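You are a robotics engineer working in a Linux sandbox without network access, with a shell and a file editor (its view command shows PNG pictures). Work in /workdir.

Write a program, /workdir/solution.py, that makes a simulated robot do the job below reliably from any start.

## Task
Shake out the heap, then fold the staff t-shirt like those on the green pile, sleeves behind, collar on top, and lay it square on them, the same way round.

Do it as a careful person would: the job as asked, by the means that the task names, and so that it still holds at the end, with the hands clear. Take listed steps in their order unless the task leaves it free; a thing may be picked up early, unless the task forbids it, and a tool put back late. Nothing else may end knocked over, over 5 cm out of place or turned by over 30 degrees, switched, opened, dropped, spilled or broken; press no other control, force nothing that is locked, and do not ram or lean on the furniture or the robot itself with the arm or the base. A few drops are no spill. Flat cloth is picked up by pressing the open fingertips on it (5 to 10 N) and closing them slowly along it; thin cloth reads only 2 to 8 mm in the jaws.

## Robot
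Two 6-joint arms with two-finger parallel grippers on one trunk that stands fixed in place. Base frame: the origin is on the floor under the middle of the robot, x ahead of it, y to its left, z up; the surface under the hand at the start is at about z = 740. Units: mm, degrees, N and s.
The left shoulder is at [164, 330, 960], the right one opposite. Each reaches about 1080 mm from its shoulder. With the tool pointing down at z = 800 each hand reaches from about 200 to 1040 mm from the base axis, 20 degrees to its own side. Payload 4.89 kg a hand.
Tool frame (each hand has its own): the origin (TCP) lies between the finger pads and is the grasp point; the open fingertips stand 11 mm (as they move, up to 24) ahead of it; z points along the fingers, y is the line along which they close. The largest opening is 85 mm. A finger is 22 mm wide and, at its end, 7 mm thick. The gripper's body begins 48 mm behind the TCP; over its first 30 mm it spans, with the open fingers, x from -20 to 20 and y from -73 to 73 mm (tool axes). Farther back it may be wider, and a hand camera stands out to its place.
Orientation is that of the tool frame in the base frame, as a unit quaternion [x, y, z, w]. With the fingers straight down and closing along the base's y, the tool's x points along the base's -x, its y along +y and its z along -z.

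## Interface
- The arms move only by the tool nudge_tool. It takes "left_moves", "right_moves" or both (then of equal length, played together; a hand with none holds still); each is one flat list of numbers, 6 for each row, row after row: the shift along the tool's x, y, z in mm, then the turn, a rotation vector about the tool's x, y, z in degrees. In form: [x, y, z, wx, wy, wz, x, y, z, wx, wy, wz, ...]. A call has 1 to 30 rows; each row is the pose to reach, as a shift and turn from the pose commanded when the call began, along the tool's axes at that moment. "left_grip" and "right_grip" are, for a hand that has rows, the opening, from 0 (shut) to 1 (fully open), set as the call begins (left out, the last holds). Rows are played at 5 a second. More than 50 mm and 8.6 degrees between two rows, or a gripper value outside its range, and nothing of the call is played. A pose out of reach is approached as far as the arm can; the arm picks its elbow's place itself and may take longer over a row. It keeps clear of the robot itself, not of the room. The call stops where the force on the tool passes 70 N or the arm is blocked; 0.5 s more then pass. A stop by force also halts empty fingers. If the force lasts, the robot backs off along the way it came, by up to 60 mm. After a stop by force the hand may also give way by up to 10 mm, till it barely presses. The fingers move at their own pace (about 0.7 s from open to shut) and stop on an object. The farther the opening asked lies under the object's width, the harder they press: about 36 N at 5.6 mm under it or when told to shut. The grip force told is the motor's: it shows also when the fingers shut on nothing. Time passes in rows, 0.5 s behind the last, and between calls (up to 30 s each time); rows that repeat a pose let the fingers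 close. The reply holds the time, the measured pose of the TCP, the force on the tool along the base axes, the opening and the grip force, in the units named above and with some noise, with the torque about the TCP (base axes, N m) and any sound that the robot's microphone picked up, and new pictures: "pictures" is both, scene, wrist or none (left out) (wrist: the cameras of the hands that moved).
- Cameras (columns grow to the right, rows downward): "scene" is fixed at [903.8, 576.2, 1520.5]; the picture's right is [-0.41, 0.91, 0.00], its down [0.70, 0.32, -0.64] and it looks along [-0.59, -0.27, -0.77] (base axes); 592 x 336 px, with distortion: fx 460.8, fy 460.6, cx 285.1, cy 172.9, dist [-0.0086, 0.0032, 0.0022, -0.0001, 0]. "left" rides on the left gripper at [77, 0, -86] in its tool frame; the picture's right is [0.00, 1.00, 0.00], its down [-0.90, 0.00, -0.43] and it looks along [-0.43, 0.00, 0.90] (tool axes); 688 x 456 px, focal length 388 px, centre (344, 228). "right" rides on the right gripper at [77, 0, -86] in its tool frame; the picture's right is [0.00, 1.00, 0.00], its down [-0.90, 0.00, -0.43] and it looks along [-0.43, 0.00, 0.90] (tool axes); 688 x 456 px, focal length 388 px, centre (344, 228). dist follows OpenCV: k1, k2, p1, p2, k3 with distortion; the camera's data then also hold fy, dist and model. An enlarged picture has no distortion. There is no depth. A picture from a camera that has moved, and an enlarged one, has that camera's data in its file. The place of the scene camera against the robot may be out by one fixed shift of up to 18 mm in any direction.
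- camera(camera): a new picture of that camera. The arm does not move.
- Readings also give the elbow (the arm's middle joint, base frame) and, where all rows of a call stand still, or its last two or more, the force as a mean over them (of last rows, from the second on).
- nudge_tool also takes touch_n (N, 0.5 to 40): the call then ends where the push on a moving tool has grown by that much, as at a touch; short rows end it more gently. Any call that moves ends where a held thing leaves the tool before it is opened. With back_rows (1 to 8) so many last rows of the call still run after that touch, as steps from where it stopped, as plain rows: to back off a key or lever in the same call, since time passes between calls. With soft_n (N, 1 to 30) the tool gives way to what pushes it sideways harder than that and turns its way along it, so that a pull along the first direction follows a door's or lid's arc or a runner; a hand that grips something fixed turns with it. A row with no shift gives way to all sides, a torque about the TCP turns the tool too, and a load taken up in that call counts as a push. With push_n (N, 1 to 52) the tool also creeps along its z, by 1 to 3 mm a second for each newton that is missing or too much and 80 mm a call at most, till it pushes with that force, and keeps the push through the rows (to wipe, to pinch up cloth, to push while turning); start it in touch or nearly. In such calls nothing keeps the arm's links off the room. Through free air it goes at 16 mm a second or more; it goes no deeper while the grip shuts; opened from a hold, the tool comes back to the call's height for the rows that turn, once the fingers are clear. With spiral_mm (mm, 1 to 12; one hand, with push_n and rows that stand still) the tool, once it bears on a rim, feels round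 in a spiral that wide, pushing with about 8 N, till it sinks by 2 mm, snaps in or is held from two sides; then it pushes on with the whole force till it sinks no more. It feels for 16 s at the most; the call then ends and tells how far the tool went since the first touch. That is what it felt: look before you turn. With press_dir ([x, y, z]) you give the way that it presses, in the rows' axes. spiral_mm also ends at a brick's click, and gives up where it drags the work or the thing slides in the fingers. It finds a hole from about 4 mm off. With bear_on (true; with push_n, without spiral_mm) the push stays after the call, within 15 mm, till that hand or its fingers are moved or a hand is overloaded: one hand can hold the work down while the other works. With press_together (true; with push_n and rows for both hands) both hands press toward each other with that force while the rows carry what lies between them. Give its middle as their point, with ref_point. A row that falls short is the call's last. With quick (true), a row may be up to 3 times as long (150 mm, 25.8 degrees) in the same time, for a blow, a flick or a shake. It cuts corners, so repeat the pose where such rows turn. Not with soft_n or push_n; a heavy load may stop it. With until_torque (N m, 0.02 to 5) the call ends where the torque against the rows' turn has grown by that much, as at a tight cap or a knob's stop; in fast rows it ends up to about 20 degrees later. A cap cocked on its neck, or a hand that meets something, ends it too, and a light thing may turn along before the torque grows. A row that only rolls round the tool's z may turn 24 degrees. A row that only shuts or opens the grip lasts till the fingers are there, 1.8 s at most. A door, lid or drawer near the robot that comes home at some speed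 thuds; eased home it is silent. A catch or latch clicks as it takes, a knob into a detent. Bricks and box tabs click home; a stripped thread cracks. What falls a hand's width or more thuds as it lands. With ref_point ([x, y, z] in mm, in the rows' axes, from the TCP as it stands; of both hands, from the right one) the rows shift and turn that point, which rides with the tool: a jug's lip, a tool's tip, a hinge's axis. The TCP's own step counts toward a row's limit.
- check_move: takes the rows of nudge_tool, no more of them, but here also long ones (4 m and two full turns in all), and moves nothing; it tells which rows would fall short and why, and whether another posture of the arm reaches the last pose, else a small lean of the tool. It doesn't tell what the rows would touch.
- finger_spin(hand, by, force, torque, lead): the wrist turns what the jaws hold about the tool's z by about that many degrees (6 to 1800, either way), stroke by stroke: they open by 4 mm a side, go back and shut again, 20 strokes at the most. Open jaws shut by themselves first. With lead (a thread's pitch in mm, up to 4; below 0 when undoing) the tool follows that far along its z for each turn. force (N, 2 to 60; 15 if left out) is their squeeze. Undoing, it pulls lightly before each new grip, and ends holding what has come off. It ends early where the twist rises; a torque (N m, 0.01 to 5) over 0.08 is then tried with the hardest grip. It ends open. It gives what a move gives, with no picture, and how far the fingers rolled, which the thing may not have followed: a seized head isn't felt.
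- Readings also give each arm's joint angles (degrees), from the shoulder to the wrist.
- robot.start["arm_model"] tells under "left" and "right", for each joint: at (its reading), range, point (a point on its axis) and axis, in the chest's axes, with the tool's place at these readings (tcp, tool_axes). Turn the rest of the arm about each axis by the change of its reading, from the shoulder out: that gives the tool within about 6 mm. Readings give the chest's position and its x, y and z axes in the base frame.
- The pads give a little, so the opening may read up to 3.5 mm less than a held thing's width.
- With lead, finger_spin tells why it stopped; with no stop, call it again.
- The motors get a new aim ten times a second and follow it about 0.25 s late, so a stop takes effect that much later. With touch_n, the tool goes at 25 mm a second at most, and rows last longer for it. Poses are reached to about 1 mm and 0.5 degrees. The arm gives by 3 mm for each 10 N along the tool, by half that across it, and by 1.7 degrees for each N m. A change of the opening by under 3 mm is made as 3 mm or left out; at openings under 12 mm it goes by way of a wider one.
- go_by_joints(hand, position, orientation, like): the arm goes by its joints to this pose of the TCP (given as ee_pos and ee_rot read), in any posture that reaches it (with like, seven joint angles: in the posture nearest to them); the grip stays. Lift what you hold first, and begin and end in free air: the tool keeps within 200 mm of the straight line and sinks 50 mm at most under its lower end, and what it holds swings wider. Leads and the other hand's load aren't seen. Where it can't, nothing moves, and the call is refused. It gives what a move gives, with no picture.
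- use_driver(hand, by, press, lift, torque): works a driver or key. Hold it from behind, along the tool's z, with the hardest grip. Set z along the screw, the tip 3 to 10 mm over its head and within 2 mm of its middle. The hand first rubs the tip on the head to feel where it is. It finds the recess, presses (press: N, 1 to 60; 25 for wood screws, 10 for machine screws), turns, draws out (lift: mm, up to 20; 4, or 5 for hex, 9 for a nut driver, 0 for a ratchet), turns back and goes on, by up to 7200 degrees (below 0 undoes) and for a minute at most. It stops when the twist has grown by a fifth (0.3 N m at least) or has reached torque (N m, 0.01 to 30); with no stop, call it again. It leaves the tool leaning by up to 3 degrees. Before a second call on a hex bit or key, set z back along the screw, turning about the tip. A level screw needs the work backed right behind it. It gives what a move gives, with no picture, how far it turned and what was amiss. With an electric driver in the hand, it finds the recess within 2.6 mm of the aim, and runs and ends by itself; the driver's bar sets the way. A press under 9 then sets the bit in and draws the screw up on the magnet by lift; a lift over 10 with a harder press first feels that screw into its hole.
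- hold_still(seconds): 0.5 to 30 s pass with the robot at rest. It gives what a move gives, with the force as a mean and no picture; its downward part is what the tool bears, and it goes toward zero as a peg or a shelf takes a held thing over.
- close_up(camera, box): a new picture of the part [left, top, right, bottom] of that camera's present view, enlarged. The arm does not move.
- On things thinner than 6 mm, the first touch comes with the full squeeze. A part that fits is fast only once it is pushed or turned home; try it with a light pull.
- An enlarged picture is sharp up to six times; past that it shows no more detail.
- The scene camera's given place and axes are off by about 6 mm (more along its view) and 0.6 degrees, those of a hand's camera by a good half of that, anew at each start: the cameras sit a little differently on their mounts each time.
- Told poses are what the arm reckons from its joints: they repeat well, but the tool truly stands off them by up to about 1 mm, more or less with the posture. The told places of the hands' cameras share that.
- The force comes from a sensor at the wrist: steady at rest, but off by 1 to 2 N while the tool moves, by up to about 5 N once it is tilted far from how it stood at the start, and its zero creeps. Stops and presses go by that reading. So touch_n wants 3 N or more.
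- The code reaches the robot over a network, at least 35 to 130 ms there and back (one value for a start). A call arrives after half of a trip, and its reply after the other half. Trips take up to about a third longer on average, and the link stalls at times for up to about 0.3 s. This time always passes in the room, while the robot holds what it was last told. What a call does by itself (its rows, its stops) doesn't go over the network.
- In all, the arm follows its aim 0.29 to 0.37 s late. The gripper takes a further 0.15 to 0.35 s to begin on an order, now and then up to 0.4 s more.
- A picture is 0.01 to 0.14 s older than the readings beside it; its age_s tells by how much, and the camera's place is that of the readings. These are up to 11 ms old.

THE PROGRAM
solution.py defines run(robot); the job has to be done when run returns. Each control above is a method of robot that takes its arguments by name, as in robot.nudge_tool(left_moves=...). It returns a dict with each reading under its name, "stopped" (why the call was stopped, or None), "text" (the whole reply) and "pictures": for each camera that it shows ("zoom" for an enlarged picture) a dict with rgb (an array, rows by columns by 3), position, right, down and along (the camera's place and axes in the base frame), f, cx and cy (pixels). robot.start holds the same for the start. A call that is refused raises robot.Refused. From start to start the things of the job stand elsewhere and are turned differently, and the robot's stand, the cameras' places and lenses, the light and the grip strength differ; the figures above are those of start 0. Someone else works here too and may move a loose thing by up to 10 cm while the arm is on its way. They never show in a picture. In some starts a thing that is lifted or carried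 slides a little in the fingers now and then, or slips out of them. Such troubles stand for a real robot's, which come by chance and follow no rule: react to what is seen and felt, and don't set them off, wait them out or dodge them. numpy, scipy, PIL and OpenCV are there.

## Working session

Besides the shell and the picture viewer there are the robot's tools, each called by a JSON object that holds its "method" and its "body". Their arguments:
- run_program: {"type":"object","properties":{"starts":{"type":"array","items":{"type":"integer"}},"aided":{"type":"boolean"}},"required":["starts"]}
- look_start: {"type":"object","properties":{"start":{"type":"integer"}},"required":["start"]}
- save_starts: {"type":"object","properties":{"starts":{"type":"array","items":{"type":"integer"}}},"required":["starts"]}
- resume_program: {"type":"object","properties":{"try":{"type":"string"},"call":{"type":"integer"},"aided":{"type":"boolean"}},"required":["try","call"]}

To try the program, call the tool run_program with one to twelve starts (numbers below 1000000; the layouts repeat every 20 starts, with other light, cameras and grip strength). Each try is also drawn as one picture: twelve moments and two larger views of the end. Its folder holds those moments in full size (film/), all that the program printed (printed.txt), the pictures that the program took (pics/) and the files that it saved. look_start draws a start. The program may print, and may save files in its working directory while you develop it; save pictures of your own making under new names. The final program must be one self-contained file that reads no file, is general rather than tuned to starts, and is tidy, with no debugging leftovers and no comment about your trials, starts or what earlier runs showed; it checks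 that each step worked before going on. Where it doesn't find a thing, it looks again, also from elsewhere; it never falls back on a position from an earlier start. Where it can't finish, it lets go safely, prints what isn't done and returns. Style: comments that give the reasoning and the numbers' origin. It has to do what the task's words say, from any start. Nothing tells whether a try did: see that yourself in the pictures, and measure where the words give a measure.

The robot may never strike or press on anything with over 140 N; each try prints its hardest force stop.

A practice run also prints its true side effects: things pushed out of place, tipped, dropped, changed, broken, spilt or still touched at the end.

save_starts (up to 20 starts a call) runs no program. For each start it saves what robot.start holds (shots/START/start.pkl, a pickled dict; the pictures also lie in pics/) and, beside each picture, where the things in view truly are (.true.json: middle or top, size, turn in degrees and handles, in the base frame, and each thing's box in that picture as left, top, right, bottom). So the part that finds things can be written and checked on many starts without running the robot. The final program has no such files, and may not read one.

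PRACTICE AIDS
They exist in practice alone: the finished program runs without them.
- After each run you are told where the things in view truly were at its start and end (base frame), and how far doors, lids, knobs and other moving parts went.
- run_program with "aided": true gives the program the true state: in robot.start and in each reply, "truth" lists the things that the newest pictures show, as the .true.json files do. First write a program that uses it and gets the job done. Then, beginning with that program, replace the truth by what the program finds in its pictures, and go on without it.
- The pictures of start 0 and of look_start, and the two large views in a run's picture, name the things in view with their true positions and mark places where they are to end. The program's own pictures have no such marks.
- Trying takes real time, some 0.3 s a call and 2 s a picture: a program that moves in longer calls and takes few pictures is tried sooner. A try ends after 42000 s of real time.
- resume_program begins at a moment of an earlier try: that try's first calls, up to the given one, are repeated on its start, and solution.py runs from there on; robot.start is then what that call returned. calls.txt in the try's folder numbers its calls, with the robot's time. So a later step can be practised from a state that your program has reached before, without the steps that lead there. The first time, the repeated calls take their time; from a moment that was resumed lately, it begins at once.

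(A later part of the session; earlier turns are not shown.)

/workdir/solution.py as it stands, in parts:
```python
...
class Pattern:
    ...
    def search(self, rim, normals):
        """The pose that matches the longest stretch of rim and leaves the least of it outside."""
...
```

```bash
cd /workdir && for d in runs/022_*; do echo $d $(grep -o "t=[0-9.]* real=[0-9]*" $d/log.txt | tail -1) $(stat -c %y $d/log.txt | cut -c1-19) $(stat -c %y $d/solution.py | cut -c1-19); done; cat > dev/pinches.py <<'E'
import re,glob,sys
def f(s): return {m[0]:(eval(m[1]),int(m[2]),eval(m[3]),float(m[4])) for m in re.findall(r'([lr]):(\[.*?\]) L(\d+) F(\[.*?\]) w([\d.]+)',s)}
rows=[]
for d in sorted(glob.glob(f'/workdir/runs/{sys.argv[1]}_*')):
    L=open(d+'/log.txt').read().split('\n')
    calls=[(i,l) for i,l in enumerate(L) if l.startswith('[')]
    for k,(i,l) in enumerate(calls[:-1]):
        if ' pinch ' in l and ' pinch ' in calls[k-1][1] and ' pinch ' in calls[k+1][1]:
            pre,post=calls[k-1][1],calls[k+1][1]
            a,b,c=f(pre),f(l),f(post); t0,t1=[float(re.search(r't=([\d.]+)',s).group(1)) for s in (pre,l)]
            hs=[h for h in 'lr' if a[h][3]>30 and b[h][3]<30]
            for h in hs: rows.append((d[-3:],l.split()[0][1:],h,a[h][0],a[h][1],a[h][3],b[h][0][2],b[h][2][2],b[h][3],c[h][3],round(t1-t0,1),len(hs)))
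if __name__=='__main__':
    for r in rows:
        if len(sys.argv)>2 or r[9]<0.9: print(*r)
    for n in (1,2):
        R=[r for r in rows if r[-1]==n]; print(n,'hands:',len(R),'pinches',sum(r[9]<0.9 for r in R),'empty')
E
python dev/pinches.py 022; grep -A3 "pinch 6" runs/022_start212/log.txt | cut -c1-400 | sed -n 1,16p
```

```text
runs/022_start202 t=303.1 real=11791 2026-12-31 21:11:16 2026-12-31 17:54:44
runs/022_start204 t=178.2 real=7440 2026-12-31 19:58:46 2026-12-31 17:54:39
runs/022_start205 t=302.4 real=12243 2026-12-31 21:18:47 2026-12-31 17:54:43
runs/022_start206 t=300.2 real=11967 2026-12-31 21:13:40 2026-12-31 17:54:07
runs/022_start207 t=301.5 real=11056 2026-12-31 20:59:05 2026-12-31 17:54:45
runs/022_start209 t=302.9 real=12159 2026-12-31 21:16:50 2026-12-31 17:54:06
runs/022_start211 t=303.7 real=12306 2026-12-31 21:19:15 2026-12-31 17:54:08
runs/022_start212 t=214.5 real=7725 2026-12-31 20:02:58 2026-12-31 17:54:07
runs/022_start213 t=303.5 real=12363 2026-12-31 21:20:07 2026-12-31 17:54:04
runs/022_start214 t=301.9 real=11022 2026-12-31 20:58:33 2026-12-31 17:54:47
runs/022_start216 t=301.5 real=11393 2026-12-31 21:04:01 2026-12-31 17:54:07
runs/022_start218 t=301.4 real=11295 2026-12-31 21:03:03 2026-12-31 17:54:48
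202 75 l [498, 109, 770] 0 41.7 766 8.0 0.8 0.8 4.1 2
202 160 l [475, 764, 771] 0 42.5 766 8.6 0.0 0.0 2.5 1
206 68 r [486, 292, 769] 0 41.6 766 7.0 0.0 0.0 3.4 2
207 78 r [500, 65, 769] 1 46.4 766 8.6 0.0 0.0 4.1 2
207 151 l [752, 305, 769] 0 46.1 765 8.4 0.0 0.0 3.2 2
207 151 r [331, 290, 771] 20 46.4 768 8.6 0.0 0.0 3.2 2
209 63 l [501, 488, 771] 0 42.3 766 6.2 0.0 0.0 2.6 1
211 71 l [568, 634, 768] 0 46.0 766 6.9 0.0 0.0 4.5 2
212 42 l [500, 427, 770] 0 42.3 766 4.2 0.0 0.0 3.4 2
212 54 l [500, 429, 770] 0 42.3 766 3.7 0.0 0.0 3.3 2
213 125 r [725, 229, 770] 8 41.6 767 7.8 0.0 0.0 2.6 1
214 21 l [732, 390, 770] 0 42.5 764 8.1 0.0 0.0 2.4 1
214 132 l [611, 566, 772] 0 42.0 766 8.0 0.0 0.0 2.4 1
214 170 r [600, 375, 773] 16 42.0 768 7.2 0.0 0.0 3.3 1
216 56 l [416, 129, 771] 0 42.0 766 8.8 0.0 0.0 3.6 2
216 68 l [422, 126, 770] 0 42.0 766 8.3 0.0 0.0 6.7 2
216 80 l [419, 127, 770] 0 42.0 766 8.4 0.0 0.0 3.4 2
216 120 l [612, 338, 770] 0 42.5 766 8.3 0.0 0.0 3.2 1
216 144 r [725, 263, 774] 16 42.5 768 9.0 0.0 0.0 2.5 1
218 56 l [440, 103, 771] 0 42.4 766 6.3 0.0 0.0 6.7 2
218 148 l [460, 471, 770] 0 42.4 766 14.0 0.0 0.0 6.6 2
1 hands: 94 pinches 8 empty
2 hands: 94 pinches 13 empty
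[21 pinch 6] t=26.0 real=325 l:[552, 237, 768] L0 F[-0.3, -1.5, 8.5] w4.3 r:[468, -223, 1244] L0 F[0.3, -0.3, 0.2] w84.7
[22 pinch 1] t=26.9 real=382 l:[551, 238, 794] L0 F[0.1, -0.3, -0.7] w4.3 r:[468, -223, 1244] L0 F[0.1, -0.1, -0.2] w84.7
[23 draw_out 22] t=33.0 real=681 l:[514, 153, 1587] L42 F[-0.2, -0.3, -1.4] w3.5 r:[468, -223, 1244] L0 F[0.0, -0.4, 0.2] w84.7
[24 draw_out 12] t=36.1 real=842 l:[803, 936, 827] L10 F[-0.3, -0.7, 0.6] w3.5 r:[507, 146, 1204] L0 F[-0.3, -0.4, 0.9] w85.3
--
[27 pinch 6] t=46.3 real=1609 l:[803, 936, 825] L10 F[-0.3, -0.6, -0.8] w3.5 r:[625, 251, 766] L0 F[0.9, 0.7, 8.8] w4.1
[28 pinch 1] t=47.3 real=1668 l:[803, 936, 824] L10 F[-0.2, -0.6, -0.7] w3.5 r:[625, 251, 791] L0 F[0.0, -0.2, -0.2] w4.1
[29 hang 10] t=50.9 real=1852 l:[333, 872, 1264] L0 F[-0.2, -0.6, -1.2] w3.5 r:[334, 146, 1264] L0 F[-0.1, 0.4, -0.4] w4.1
[30 hang 15] t=53.6 real=1973 l:[333, 906, 1265] L0 F[0.0, -2.9, -0.8] w3.5 r:[333, 114, 1264] L0 F[0.0, 2.8, -0.3] w4.1
--
[42 pinch 6] t=74.7 real=2551 l:[500, 427, 766] L0 F[-0.4, -0.1, 4.2] w0.0 r:[841, 120, 768] L12 F[-0.8, -0.8, 7.4] w2.3
[43 pinch 1] t=75.8 real=2614 l:[500, 427, 792] L0 F[-0.2, -0.2, -0.4] w0.0 r:[841, 120, 794] L12 F[0.6, 0.2, -0.2] w2.3
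  Setback: a pinch came up empty
[44 release 6] t=77.7 real=2672 l:[500, 427, 792] L0 F[-0.1, -0.3, -0.9] w0.0 r:[841, 117, 892] L20 F[0.5, 0.2, 0.1] w36.5
--
[54 pinch 6] t=93.5 real=2911 l:[500, 429, 766] L0 F[0.3, -0.5, 3.7] w0.0 r:[840, 121, 767] L12 F[-1.0, -0.7, 7.7] w2.9
```

```bash
cd /workdir && grep -c "came up empty" runs/014_*/printed.txt | tr '\n' ' '; echo; grep -h " pinch " runs/014_*/log.txt | wc -l; sed -n '/def pinch(self/,/def release/p' dev/p3_job_b1.py; python dev/pinches.py 022 all | awk '{print $1,$2,$3,$7,$8,$9,$10,$11,$12,$13,$14}' | grep "^21[268]\|^207" | column -c 200
```

```text
runs/014_start100/printed.txt:0 runs/014_start101/printed.txt:1 runs/014_start103/printed.txt:0 runs/014_start106/printed.txt:0 runs/014_start107/printed.txt:0 runs/014_start108/printed.txt:0 runs/014_start110/printed.txt:0 runs/014_start113/printed.txt:1 runs/014_start114/printed.txt:1 runs/014_start115/printed.txt:1 runs/014_start117/printed.txt:0 runs/014_start119/printed.txt:0 
365
    def pinch(self, poses, hands, level=TABLE):
        """Presses the open fingertips on the cloth, closes them along it, and lifts a little."""
        arms = self.arms

        def above(height, upright=False, **pace):
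            way = {}
            for hand in hands:
                tip, yaw, lean = poses[hand]
                # The open tips stand 2 mm short of the shut ones; a pitched finger meets with its corner.
                tip = at(tip, level + height - 2.5 + 11 * np.sin(np.radians(norm(lean))))
                way[hand] = (tip, yaw) if upright else (tip, yaw, lean)
            return dict(way, **pace)

        arms.move(dict(poses, **above(130, upright=True)), above(40, speed=400), above(40), grip={hand: OPENING for hand in hands})
        arms.take_readings(hands)
        arms.move(above(12, speed=150), above(0, speed=40))
        # The rows that bob by 3 mm let the fingers shut without the call waiting on them.
        arms.move(above(3, rows=2), above(0, rows=2), above(3, rows=2), above(40, speed=120), grip={hand: 0 for hand in hands})
        if not set(hands) <= set(arms.holding()):
            raise Setback("a pinch came up empty")
        self.grasp = (bearing(arms.tip("left") - arms.tip("right")), {hand: arms.now[hand][1] for hand in HANDS})

    def release(self, opening=40):bash: column: command not found
```

```bash
cd /workdir && python - <<'E'
import sys; sys.argv=['x','022']; sys.path.insert(0,'dev')
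import pinches,collections
by=collections.defaultdict(list)
for r in pinches.rows: by[r[0]].append(f"{r[1]}{r[2]}:{r[10]}s/{r[9]}")
for k,v in by.items(): print(k,' '.join(v))
E
grep -h -A1 "pinch 6" runs/022_*/log.txt | grep -v "^\[\|^--" | sort | uniq -c | sort -rn | head; sed -n 20,30p runs/022_start212/calls.txt | cut -c1-250; grep -c " pinch " runs/014_*/log.txt | head -0
```

```text
202 21l:6.8s/5.1 33l:6.8s/6.2 40l:4.3s/4.7 46r:4.1s/3.1 61l:6.7s/2.3 61r:6.7s/3.1 75l:4.1s/0.8 75r:4.1s/3.1 87l:6.7s/3.9 87r:6.7s/3.1 101l:6.7s/2.3 101r:6.7s/2.0 116l:6.7s/3.1 116r:6.7s/2.7 135l:6.7s/2.3 141r:3.9s/3.1 160l:2.5s/0.0 171l:4.1s/3.1
204 21l:4.3s/4.2 27r:6.6s/3.4 42l:6.6s/3.4 42r:6.6s/2.7 56l:6.6s/1.5 56r:6.6s/4.9 71l:6.6s/4.2 71r:6.6s/3.0 90l:4.0s/6.8 90r:4.0s/7.2
205 21l:6.7s/4.0 27r:3.6s/2.8 42l:6.7s/1.2 42r:6.7s/2.4 56l:6.8s/4.0 56r:6.8s/3.6 70l:4.9s/6.8 70r:4.9s/6.4 89l:6.7s/2.4 95r:6.8s/2.8 110l:3.2s/2.4 117l:4.2s/4.8 124l:3.5s/3.2 130r:3.8s/2.4 145l:6.8s/4.4 151r:4.0s/2.8
206 21l:6.8s/5.6 33l:6.8s/4.0 40l:3.0s/4.8 47l:3.0s/5.2 53r:6.9s/5.2 68l:3.4s/2.0 68r:3.4s/0.0 80l:3.3s/3.2 80r:3.3s/2.0 94l:6.8s/2.4 100r:3.2s/2.8 115l:6.8s/2.0 121r:6.8s/4.0 136l:6.9s/6.4 142r:3.0s/3.2
207 21l:3.2s/1.2 28l:6.7s/4.8 34r:3.1s/2.7 49l:6.8s/4.8 49r:6.8s/2.4 63l:6.8s/2.7 63r:6.8s/4.4 78l:4.1s/4.1 78r:4.1s/0.0 90l:3.7s/4.1 90r:3.7s/4.1 105l:6.7s/2.4 112l:4.2s/4.1 118r:6.8s/2.7 137l:6.7s/4.1 137r:6.7s/4.1 151l:3.2s/0.0 151r:3.2s/0.0
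209 21l:5.1s/3.5 27r:6.7s/2.4 42l:2.9s/3.1 48r:6.7s/6.6 63l:2.6s/0.0 74l:6.7s/3.8 80r:3.9s/1.8 97l:3.6s/6.6 104l:6.7s/7.3 116l:3.1s/6.6 122r:6.7s/4.9 137l:4.1s/3.8 137r:4.1s/2.4 151l:6.7s/4.9 151r:6.7s/5.2
211 21l:3.7s/4.8 27r:6.7s/5.3 42l:3.5s/2.1 42r:3.5s/4.8 56l:4.1s/3.7 56r:4.1s/3.9 71l:4.5s/0.0 71r:4.5s/3.2 83l:4.9s/4.4 83r:4.9s/3.9 98l:6.7s/2.3 104r:6.7s/2.8 123l:3.5s/4.8 129r:6.6s/5.3 144l:4.9s/3.7 151l:3.9s/3.9 157r:3.3s/5.5
212 21l:3.5s/4.3 27r:6.7s/4.1 42l:3.4s/0.0 42r:3.4s/2.3 54l:3.3s/0.0 54r:3.3s/2.9 66l:6.9s/3.5 66r:6.9s/2.9 80l:3.6s/2.0 80r:3.6s/3.5 95l:6.7s/4.1 95r:6.7s/4.3 114l:4.6s/7.2 114r:4.6s/7.2
213 21l:3.9s/4.1 28l:6.8s/4.8 34r:3.5s/4.8 49l:3.9s/4.8 55r:6.8s/4.8 70l:4.2s/2.8 70r:4.2s/3.2 84l:6.7s/4.8 84r:6.7s/4.3 98l:6.8s/5.2 104r:3.8s/2.4 119l:6.8s/2.4 125r:2.6s/0.0 138l:6.7s/4.1
214 21l:2.4s/0.0 32l:3.4s/4.0 38r:6.7s/3.3 53l:3.8s/3.3 53r:3.8s/2.9 67l:3.8s/2.9 67r:3.8s/3.3 82l:6.6s/3.5 82r:6.6s/2.9 125l:3.4s/4.0 132l:2.4s/0.0 143l:6.7s/6.4 149r:3.2s/2.4 164l:6.6s/4.4 170r:3.3s/0.0
216 21l:6.8s/3.1 27r:6.8s/4.3 42l:3.4s/3.6 42r:3.4s/2.9 56l:3.6s/0.0 56r:3.6s/3.6 68l:6.7s/0.0 68r:6.7s/4.8 80l:3.4s/0.0 80r:3.4s/3.1 92l:3.7s/4.1 98r:6.7s/3.6 113l:6.7s/4.8 120l:3.2s/0.0 131l:4.0s/3.6 138l:3.6s/4.1 144r:2.5s/0.0 157l:3.9s/4.3
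218 21l:3.7s/3.9 27r:6.6s/3.6 42l:3.5s/1.6 42r:3.5s/2.1 56l:6.7s/0.0 56r:6.7s/2.9 68l:3.5s/1.6 68r:3.5s/3.9 83l:6.6s/2.9 83r:6.6s/3.9 102l:3.8s/1.6 108r:3.1s/2.9 127l:3.4s/4.4 133r:3.1s/4.7 148l:6.6s/0.0 148r:6.6s/4.7 160l:3.8s/2.9 160r:3.8s/3.1
      2   time up
      1   FAULT 9 in fold_hem_under/pinch {'gap': 9}
      1   FAULT 8 in lay_by_side/pinch {'rreach': 8}
20 22.5 s nudge_tool
21 26.0 s nudge_tool
22 26.9 s nudge_tool
23 33.0 s nudge_tool
24 36.1 s nudge_tool
25 36.2 s camera
26 39.6 s nudge_tool
27 46.3 s nudge_tool
28 47.3 s nudge_tool
29 50.9 s nudge_tool
30 53.6 s nudge_tool
```

```bash
cd /workdir && python - <<'E'
import sys; sys.argv=['x','022']; sys.path.insert(0,'dev')
import pinches,collections,re,glob,numpy as np
c=collections.defaultdict(lambda:[0,0])
for r in pinches.rows:
    if r[4]<=4 and r[5]<60: c[r[3][2]][0]+=1; c[r[3][2]][1]+=r[9]<0.9
print(sorted(c.items()))
F=[];W=[]
for f in sorted(glob.glob('runs/014_*/log.txt')):
    L=open(f).read().split('\n')
    calls=[(i,l) for i,l in enumerate(L) if l.startswith('[')]
    for k,(i,l) in enumerate(calls[:-1]):
        if ' pinch ' in l and ' pinch ' in calls[k-1][1] and ' pinch ' not in calls[k+1][1]:
            a,b=pinches.f(calls[k-1][1]),pinches.f(l)
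            for h in 'lr':
                if 30<a[h][3]<60: F.append((a[h][2][2],a[h][0][2],a[h][1],b[h][3]))
        if ' pinch ' in l and not L[i+1].startswith(('[','  Setb')): print(f[5:17],l[:120],L[i+1][:200])
F=np.array(F); print(len(F),'F pct',np.percentile(F[:,0],[0,5,25,50,75,95,100]),'z L0',np.percentile(F[F[:,2]==0,1],[0,25,50,75,100]),'w',np.percentile(F[:,3],[0,5,25,50,75,100])); print(F[F[:,3]<1.3])
print('b2 w',np.percentile([r[9] for r in pinches.rows if r[5]<60 and r[9]>.9],[0,5,25,50,75,100]))
E
```

```text
[(765, [1, 0]), (766, [3, 0]), (767, [1, 0]), (768, [20, 1]), (769, [27, 3]), (770, [55, 8]), (771, [25, 4]), (772, [4, 1]), (773, [1, 0]), (823, [1, 0])]
014_start101 [66 pinch 4] t=104.4 real=2899 l:[493, 146, 789] L0 F[0.2, 0.4, -0.7] w41.9 r:[902, 113, 821] L32 F[-2.6, 0.8, 3.8] w46.      stopped in row 3 (right hand): the force on the tool passed its limit at 83 N (the readings are from after the stop); the commanded pose is now the measured one ['stopped in row 3 (right hand): t
014_start101 [76 pinch 4] t=116.8 real=2946 l:[490, 146, 787] L0 F[0.0, 1.0, -1.1] w42.2 r:[904, 115, 820] L32 F[-2.3, 1.0, 4.3] w57.      stopped in row 3 (right hand): the force on the tool passed its limit at 84 N (the readings are from after the stop); the commanded pose is now the measured one ['stopped in row 3 (right hand): t
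014_start101 [85 pinch 8] t=127.6 real=2990 l:[492, 142, 829] L0 F[0.4, 0.6, -0.5] w41.9 r:[905, 111, 834] L29 F[-1.8, 0.2, 4.0] w42.      stopped in row 8 (right hand): the force on the tool passed its limit at 246 N (the readings are from after the stop); the commanded pose is now the measured one ['stopped in row 8 (right hand): 
014_start101 [95 pinch 4] t=139.3 real=3030 l:[492, 145, 790] L0 F[-0.2, -0.3, -1.5] w42.2 r:[906, 114, 825] L33 F[-1.7, 1.0, 4.3] w4      stopped in row 3 (right hand): the force on the tool passed its limit at 96 N (the readings are from after the stop); the commanded pose is now the measured one ['stopped in row 3 (right hand): t
014_start101 [105 pinch 4] t=152.0 real=3084 l:[492, 146, 789] L0 F[-0.6, 0.2, -0.5] w42.2 r:[905, 112, 821] L32 F[-1.6, 1.6, 3.0] w5      stopped in row 3 (right hand): the force on the tool passed its limit at 93 N (the readings are from after the stop); the commanded pose is now the measured one ['stopped in row 3 (right hand): t
014_start101 [114 pinch 8] t=162.6 real=3120 l:[492, 146, 829] L0 F[-0.1, -0.5, -0.7] w41.9 r:[905, 112, 833] L29 F[-0.3, 0.1, 0.5] w      stopped in row 8 (right hand): the force on the tool passed its limit at 292 N (the readings are from after the stop); the commanded pose is now the measured one ['stopped in row 8 (right hand): 
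014_start101 [124 pinch 4] t=175.1 real=3166 l:[490, 145, 789] L0 F[-0.1, -0.6, -0.1] w42.2 r:[906, 114, 824] L32 F[-3.8, 3.0, 6.7] w      stopped in row 3 (right hand): the force on the tool passed its limit at 102 N (the readings are from after the stop); the commanded pose is now the measured one ['stopped in row 3 (right hand): 
014_start101 [133 pinch 8] t=184.9 real=3196 l:[493, 142, 830] L0 F[0.6, 0.1, -1.2] w41.9 r:[905, 112, 833] L29 F[-1.4, 1.5, 4.6] w42      stopped in row 8 (right hand): the force on the tool passed its limit at 256 N (the readings are from after the stop); the commanded pose is now the measured one ['stopped in row 8 (right hand): 
014_start101 [143 pinch 4] t=198.3 real=3249 l:[492, 145, 786] L0 F[0.5, 0.1, -0.7] w41.9 r:[905, 115, 821] L32 F[-1.2, 1.7, 1.6] w54      stopped in row 3 (right hand): the force on the tool passed its limit at 88 N (the readings are from after the stop); the commanded pose is now the measured one ['stopped in row 3 (right hand): t
014_start101 [152 pinch 8] t=208.9 real=3288 l:[491, 145, 832] L0 F[-1.1, -0.9, -0.3] w42.2 r:[902, 113, 834] L29 F[-1.4, 0.9, 2.3] w      stopped in row 8 (right hand): the force on the tool passed its limit at 180 N (the readings are from after the stop); the commanded pose is now the measured one ['stopped in row 8 (right hand): 
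014_start101 [162 pinch 4] t=219.9 real=3328 l:[490, 145, 791] L0 F[-0.9, 0.7, 0.9] w41.9 r:[902, 115, 823] L32 F[-1.6, 1.3, 4.2] w42      stopped in row 3 (right hand): the force on the tool passed its limit at 104 N (the readings are from after the stop); the commanded pose is now the measured one ['stopped in row 3 (right hand): 
014_start101 [172 pinch 4] t=231.6 real=3375 l:[492, 145, 790] L0 F[-0.5, -0.6, -0.9] w42.2 r:[902, 116, 824] L32 F[-2.4, 1.6, 4.9] w      stopped in row 3 (right hand): the force on the tool passed its limit at 97 N (the readings are from after the stop); the commanded pose is now the measured one ['stopped in row 3 (right hand): t
014_start110 [90 pinch 3] t=157.8 real=4701 l:[925, 528, 766] L0 F[-0.6, -0.4, 7.0] w42.0 r:[921, 151, 777] L45 F[-0.6, 0.4, -1.3] w4      None ['the right forearm leant on something, up to 42 N', 'hardest press of base, trunk or arm so far: 41 N']
014_start110 [91 pinch 8] t=160.1 real=4783 l:[925, 527, 802] L0 F[0.2, -0.5, 0.0] w3.6 r:[919, 150, 802] L44 F[-0.4, 0.9, -1.3] w3.3      None ['the right forearm leant on something, up to 45 N', 'hardest press of base, trunk or arm so far: 45 N']
014_start110 [108 pinch 8] t=180.6 real=5286 l:[400, 568, 800] L0 F[0.7, 0.0, 0.9] w42.0 r:[459, -206, 1244] L0 F[0.2, -0.6, -0.3] w8      None ['hardest press of base, trunk or arm so far: 45 N']
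014_start110 [109 pinch 3] t=181.8 real=5328 l:[402, 571, 766] L0 F[0.1, -0.8, 12.0] w42.9 r:[459, -206, 1244] L0 F[0.0, -0.2, -0.6]       None ['hardest press of base, trunk or arm so far: 45 N']
014_start110 [110 pinch 8] t=184.7 real=5463 l:[402, 571, 802] L0 F[0.5, -0.3, 0.0] w3.9 r:[459, -205, 1244] L0 F[0.1, 0.2, -0.3] w85      None ['hardest press of base, trunk or arm so far: 45 N']
014_start110 [114 pinch 6] t=196.2 real=5933 l:[794, 954, 824] L10 F[0.4, -0.7, -0.3] w3.9 r:[532, 328, 802] L0 F[0.3, 0.2, 0.2] w41.      None ['hardest press of base, trunk or arm so far: 45 N']
014_start110 [115 pinch 3] t=197.5 real=5992 l:[794, 954, 824] L10 F[0.2, -1.1, -0.3] w3.9 r:[533, 330, 765] L0 F[-0.3, -0.8, 5.2] w4      None ['hardest press of base, trunk or arm so far: 45 N']
014_start110 [116 pinch 8] t=199.9 real=6092 l:[794, 954, 824] L10 F[0.8, -1.2, 0.1] w3.9 r:[533, 329, 802] L0 F[0.2, 0.2, -0.5] w3.6      None ['hardest press of base, trunk or arm so far: 45 N']
014_start110 [133 pinch 8] t=223.6 real=6787 l:[518, 481, 801] L0 F[0.2, 0.3, 0.4] w42.3 r:[837, 167, 803] L20 F[-0.3, 0.5, -0.2] w42      None ['hardest press of base, trunk or arm so far: 45 N']
014_start110 [134 pinch 3] t=224.9 real=6823 l:[518, 483, 765] L0 F[-0.4, -0.1, 9.5] w42.9 r:[836, 170, 766] L20 F[-0.6, 0.6, 1.5] w4      None ['hardest press of base, trunk or arm so far: 45 N']
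014_start110 [135 pinch 8] t=227.8 real=6957 l:[518, 483, 801] L0 F[0.1, 0.3, -0.3] w3.3 r:[836, 170, 804] L20 F[-0.5, 0.5, -1.1] w3.      None ['hardest press of base, trunk or arm so far: 45 N']
157 F pct [-1.3   0.16  4.3   6.2   8.5  18.54 37.6 ] z L0 [762. 764. 765. 765. 802.] w [ 0.   2.4  3.3  4.1  4.9 57. ]
[[  3.1 762.    0.    0. ]
 [  5.5 764.    0.    0. ]
 [  2.8 762.    0.    0. ]
 [  2.4 762.    0.    0. ]]
b2 w [1.2 2.  2.8 3.6 4.4 7.3]
```

```bash
cd /workdir && cat dev/mont.py; python - <<'E'
import cv2,glob,numpy as np
def sheet(out,items):
    rows=[]
    for st,ks in items:
        fs=[f for f in sorted(glob.glob(f'runs/022_start{st}/v*_look.png')+glob.glob(f'runs/022_start{st}/v*_final.png'))]
        ims=[]
        for k in ks:
            im=cv2.resize(cv2.imread(fs[k]),(490,285),interpolation=cv2.INTER_AREA); cv2.putText(im,f'{st}:{k}',(25,14),0,.5,(0,255,255)); ims.append(im)
        while len(ims)<4: ims.append(0*ims[0])
        rows.append(np.hstack(ims))
    cv2.imwrite(out,np.vstack(rows))
sheet('/tmp/m.png',[(202,(4,5,6,7)),(207,(1,2,3,5)),(211,(1,2,4,5)),(218,(1,3,4,5)),(214,(2,3,4,5))])
E
```

```text
import cv2, numpy as np, sys
def montage(ims, cols, w=None, labels=None):
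    out=[]
    if w is None: w=ims[0].shape[1]
    h=max(int(round(i.shape[0]*w/i.shape[1])) for i in ims)
    for k,i in enumerate(ims):
        if i.ndim==2: i=cv2.cvtColor(i,cv2.COLOR_GRAY2BGR)
        r=cv2.resize(i,(w,int(round(i.shape[0]*w/i.shape[1]))),interpolation=cv2.INTER_AREA)
        c=np.zeros((h,w,3),np.uint8); c[:r.shape[0]]=r
        if labels: cv2.putText(c,str(labels[k]),(3,14),0,0.5,(0,255,255),1,cv2.LINE_AA)
        out.append(c)
    while len(out)%cols: out.append(np.zeros_like(out[0]))
    return np.vstack([np.hstack(out[i:i+cols]) for i in range(0,len(out),cols)])
if __name__=='__main__':
    o,cols,w=sys.argv[1],int(sys.argv[2]),int(sys.argv[3])
    fs=sys.argv[4:]
    cv2.imwrite(o,montage([cv2.imread(f) for f in fs],cols,w,[f[-28:] for f in fs]))
```

View /tmp/m.png

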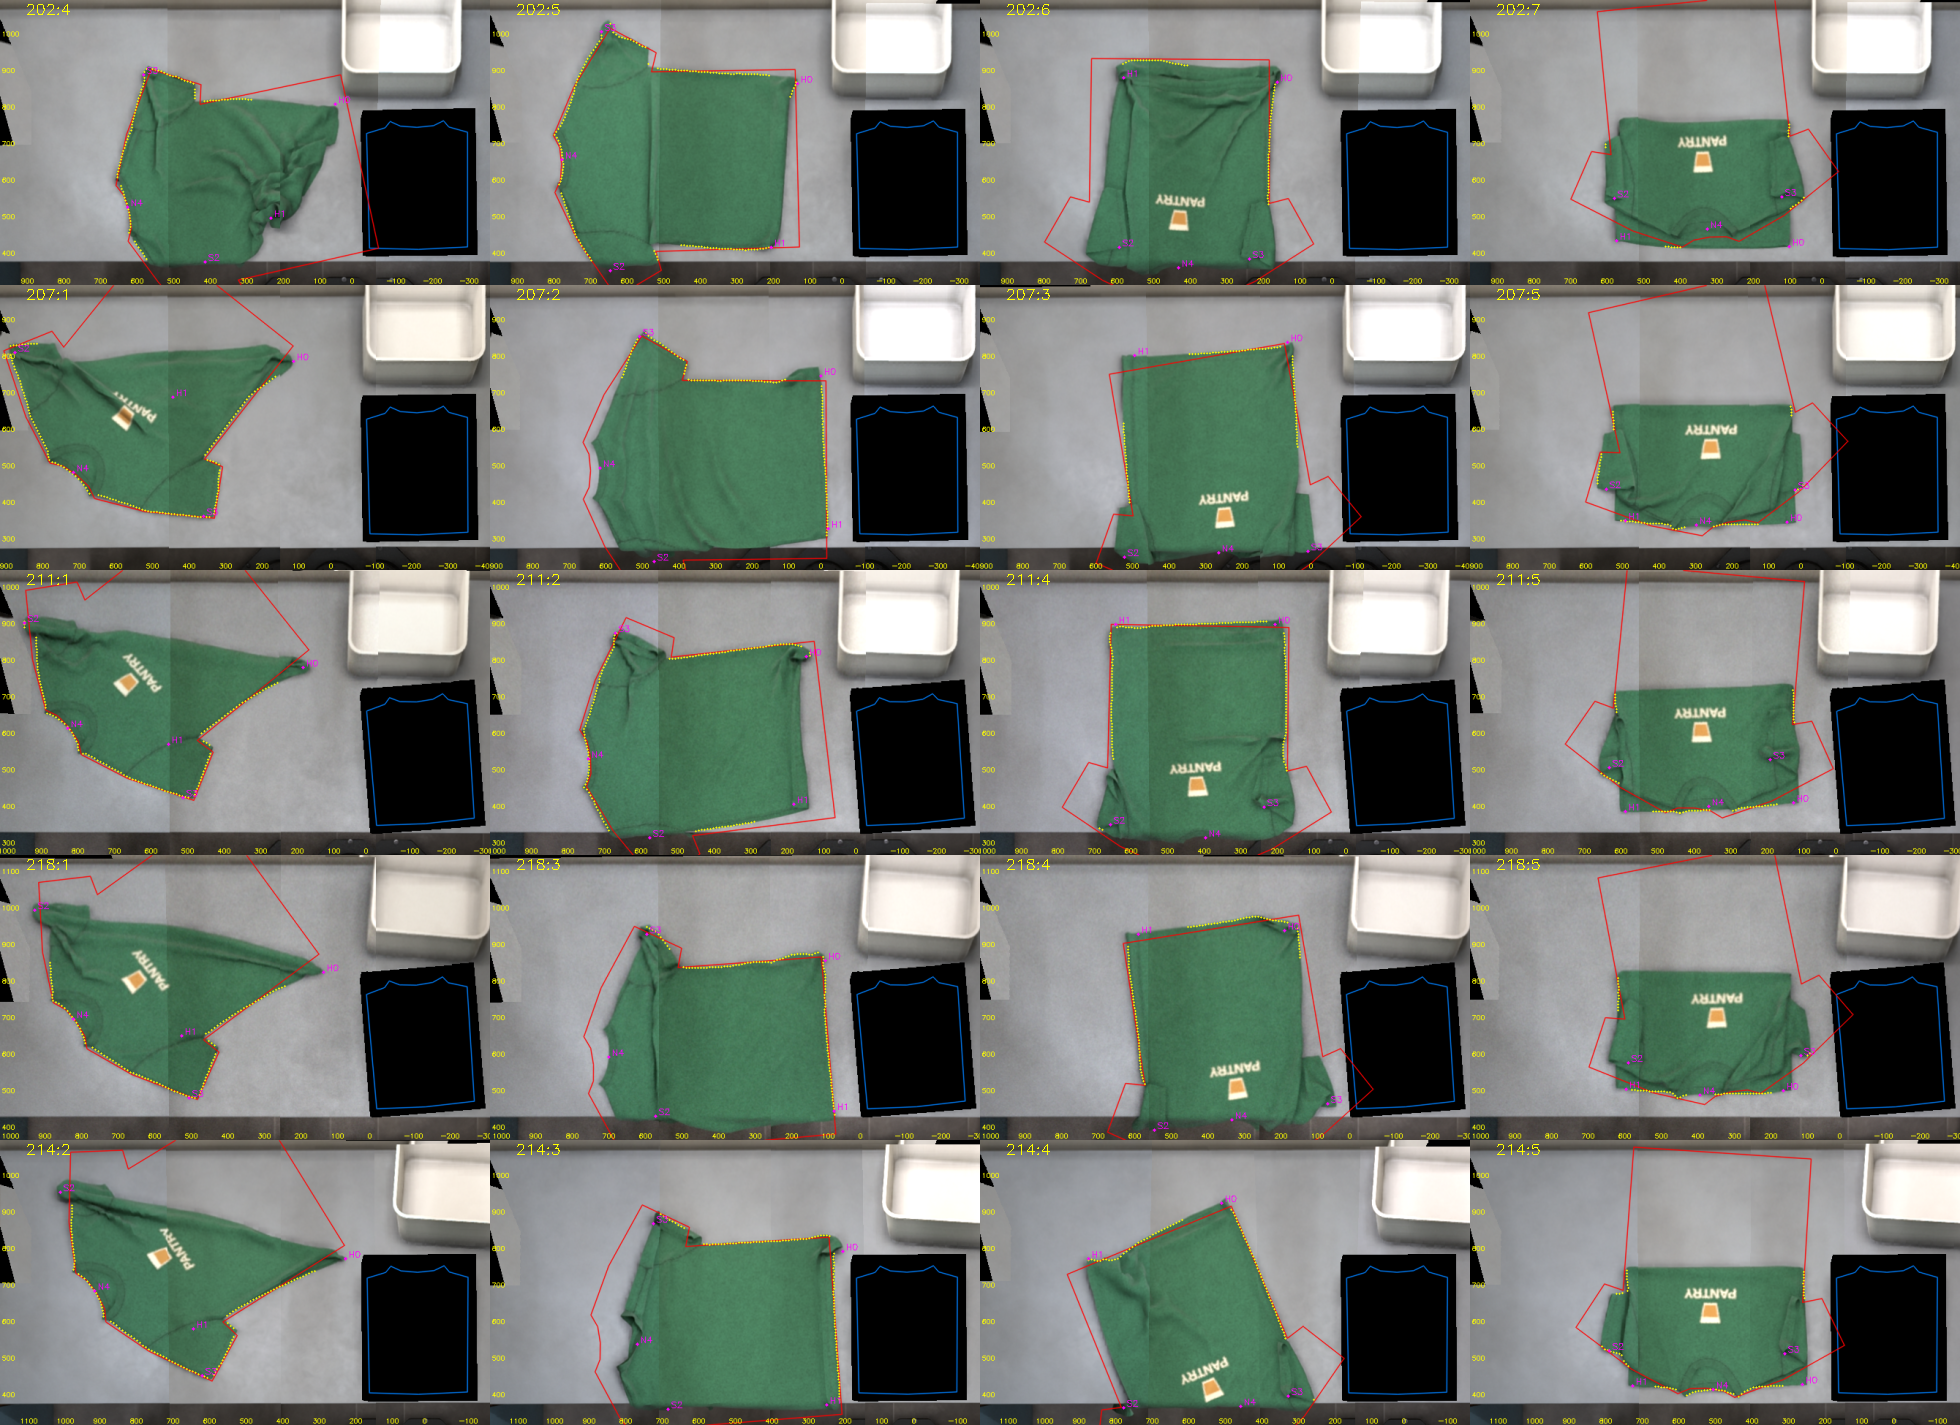

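```bash
cd /workdir && for s in 204 205 212; do grep -B1 "final:" runs/022_start$s/log.txt | cut -c1-330; done; cat > dev/sheet.py <<'E'
import cv2,glob,numpy as np,sys
ims=[]
for a in sys.argv[2:]:
    st,_,ks=a.partition(':')
    fs=sorted(glob.glob(f'/workdir/runs/{sys.argv[1]}_start{st}/v*_look.png')+glob.glob(f'/workdir/runs/{sys.argv[1]}_start{st}/v*_final.png'))
    for k in (map(int,ks.split(',')) if ks else range(1,len(fs))):
        im=cv2.resize(cv2.imread(fs[k]),(490,285),interpolation=cv2.INTER_AREA); cv2.putText(im,f'{st}:{k}',(25,14),0,.5,(0,255,255)); ims.append(im)
while len(ims)%4: ims.append(0*ims[0])
cv2.imwrite('/tmp/m.png',np.vstack([np.hstack(ims[i:i+4]) for i in range(0,len(ims),4)]))
E
python dev/sheet.py 022 204:2,3,4,5 205:1,2,3,4 212:4,5,6,7 213:1,2,3,4 206:2,4,5 209:1
```

```text
   truth {'centre': [530.0, -118.0, 790.0], 'corners': [[706.0, -251.0, 789.0], [696.0, 28.0, 793.0], [374.0, 15.0, 790.0], [380.0, -252.0, 812.0]], 'top_z': 828.0, 'own_corners': [[688.0, -46.0, 781.0], [691.0, -171.0, 781.0], [563.0, -82.0, 780.0], [579.0, -157.0, 791.0]], 'lies_open': 0.29, 'neck': [696.0, -101.0, 787.0]}
  final: u -150..154 v -170..181 beyond 14 shift [10.  6.] turn -0.4
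   truth {'centre': [548.0, -92.0, 790.0], 'corners': [[715.0, -235.0, 790.0], [702.0, 59.0, 783.0], [401.0, 52.0, 794.0], [395.0, -236.0, 817.0]], 'top_z': 828.0, 'own_corners': [[694.0, -48.0, 781.0], [703.0, -161.0, 780.0], [568.0, -74.0, 780.0], [611.0, -128.0, 789.0]], 'lies_open': 0.3, 'neck': [723.0, -87.0, 785.0]}
  final: u -150..162 v -160..190 beyond 22 shift [24. 10.] turn -1.1
   truth {'centre': [559.0, -111.0, 791.0], 'corners': [[717.0, -260.0, 776.0], [715.0, 30.0, 804.0], [405.0, 22.0, 795.0], [412.0, -249.0, 818.0]], 'top_z': 838.0, 'own_corners': [[717.0, -68.0, 784.0], [712.0, -198.0, 781.0], [595.0, -84.0, 780.0], [605.0, -113.0, 789.0]], 'lies_open': 0.29, 'neck': [728.0, -101.0, 787.0]}
  final: u -152..150 v -159..179 beyond 12 shift [ 4. 11.] turn -0.1
```

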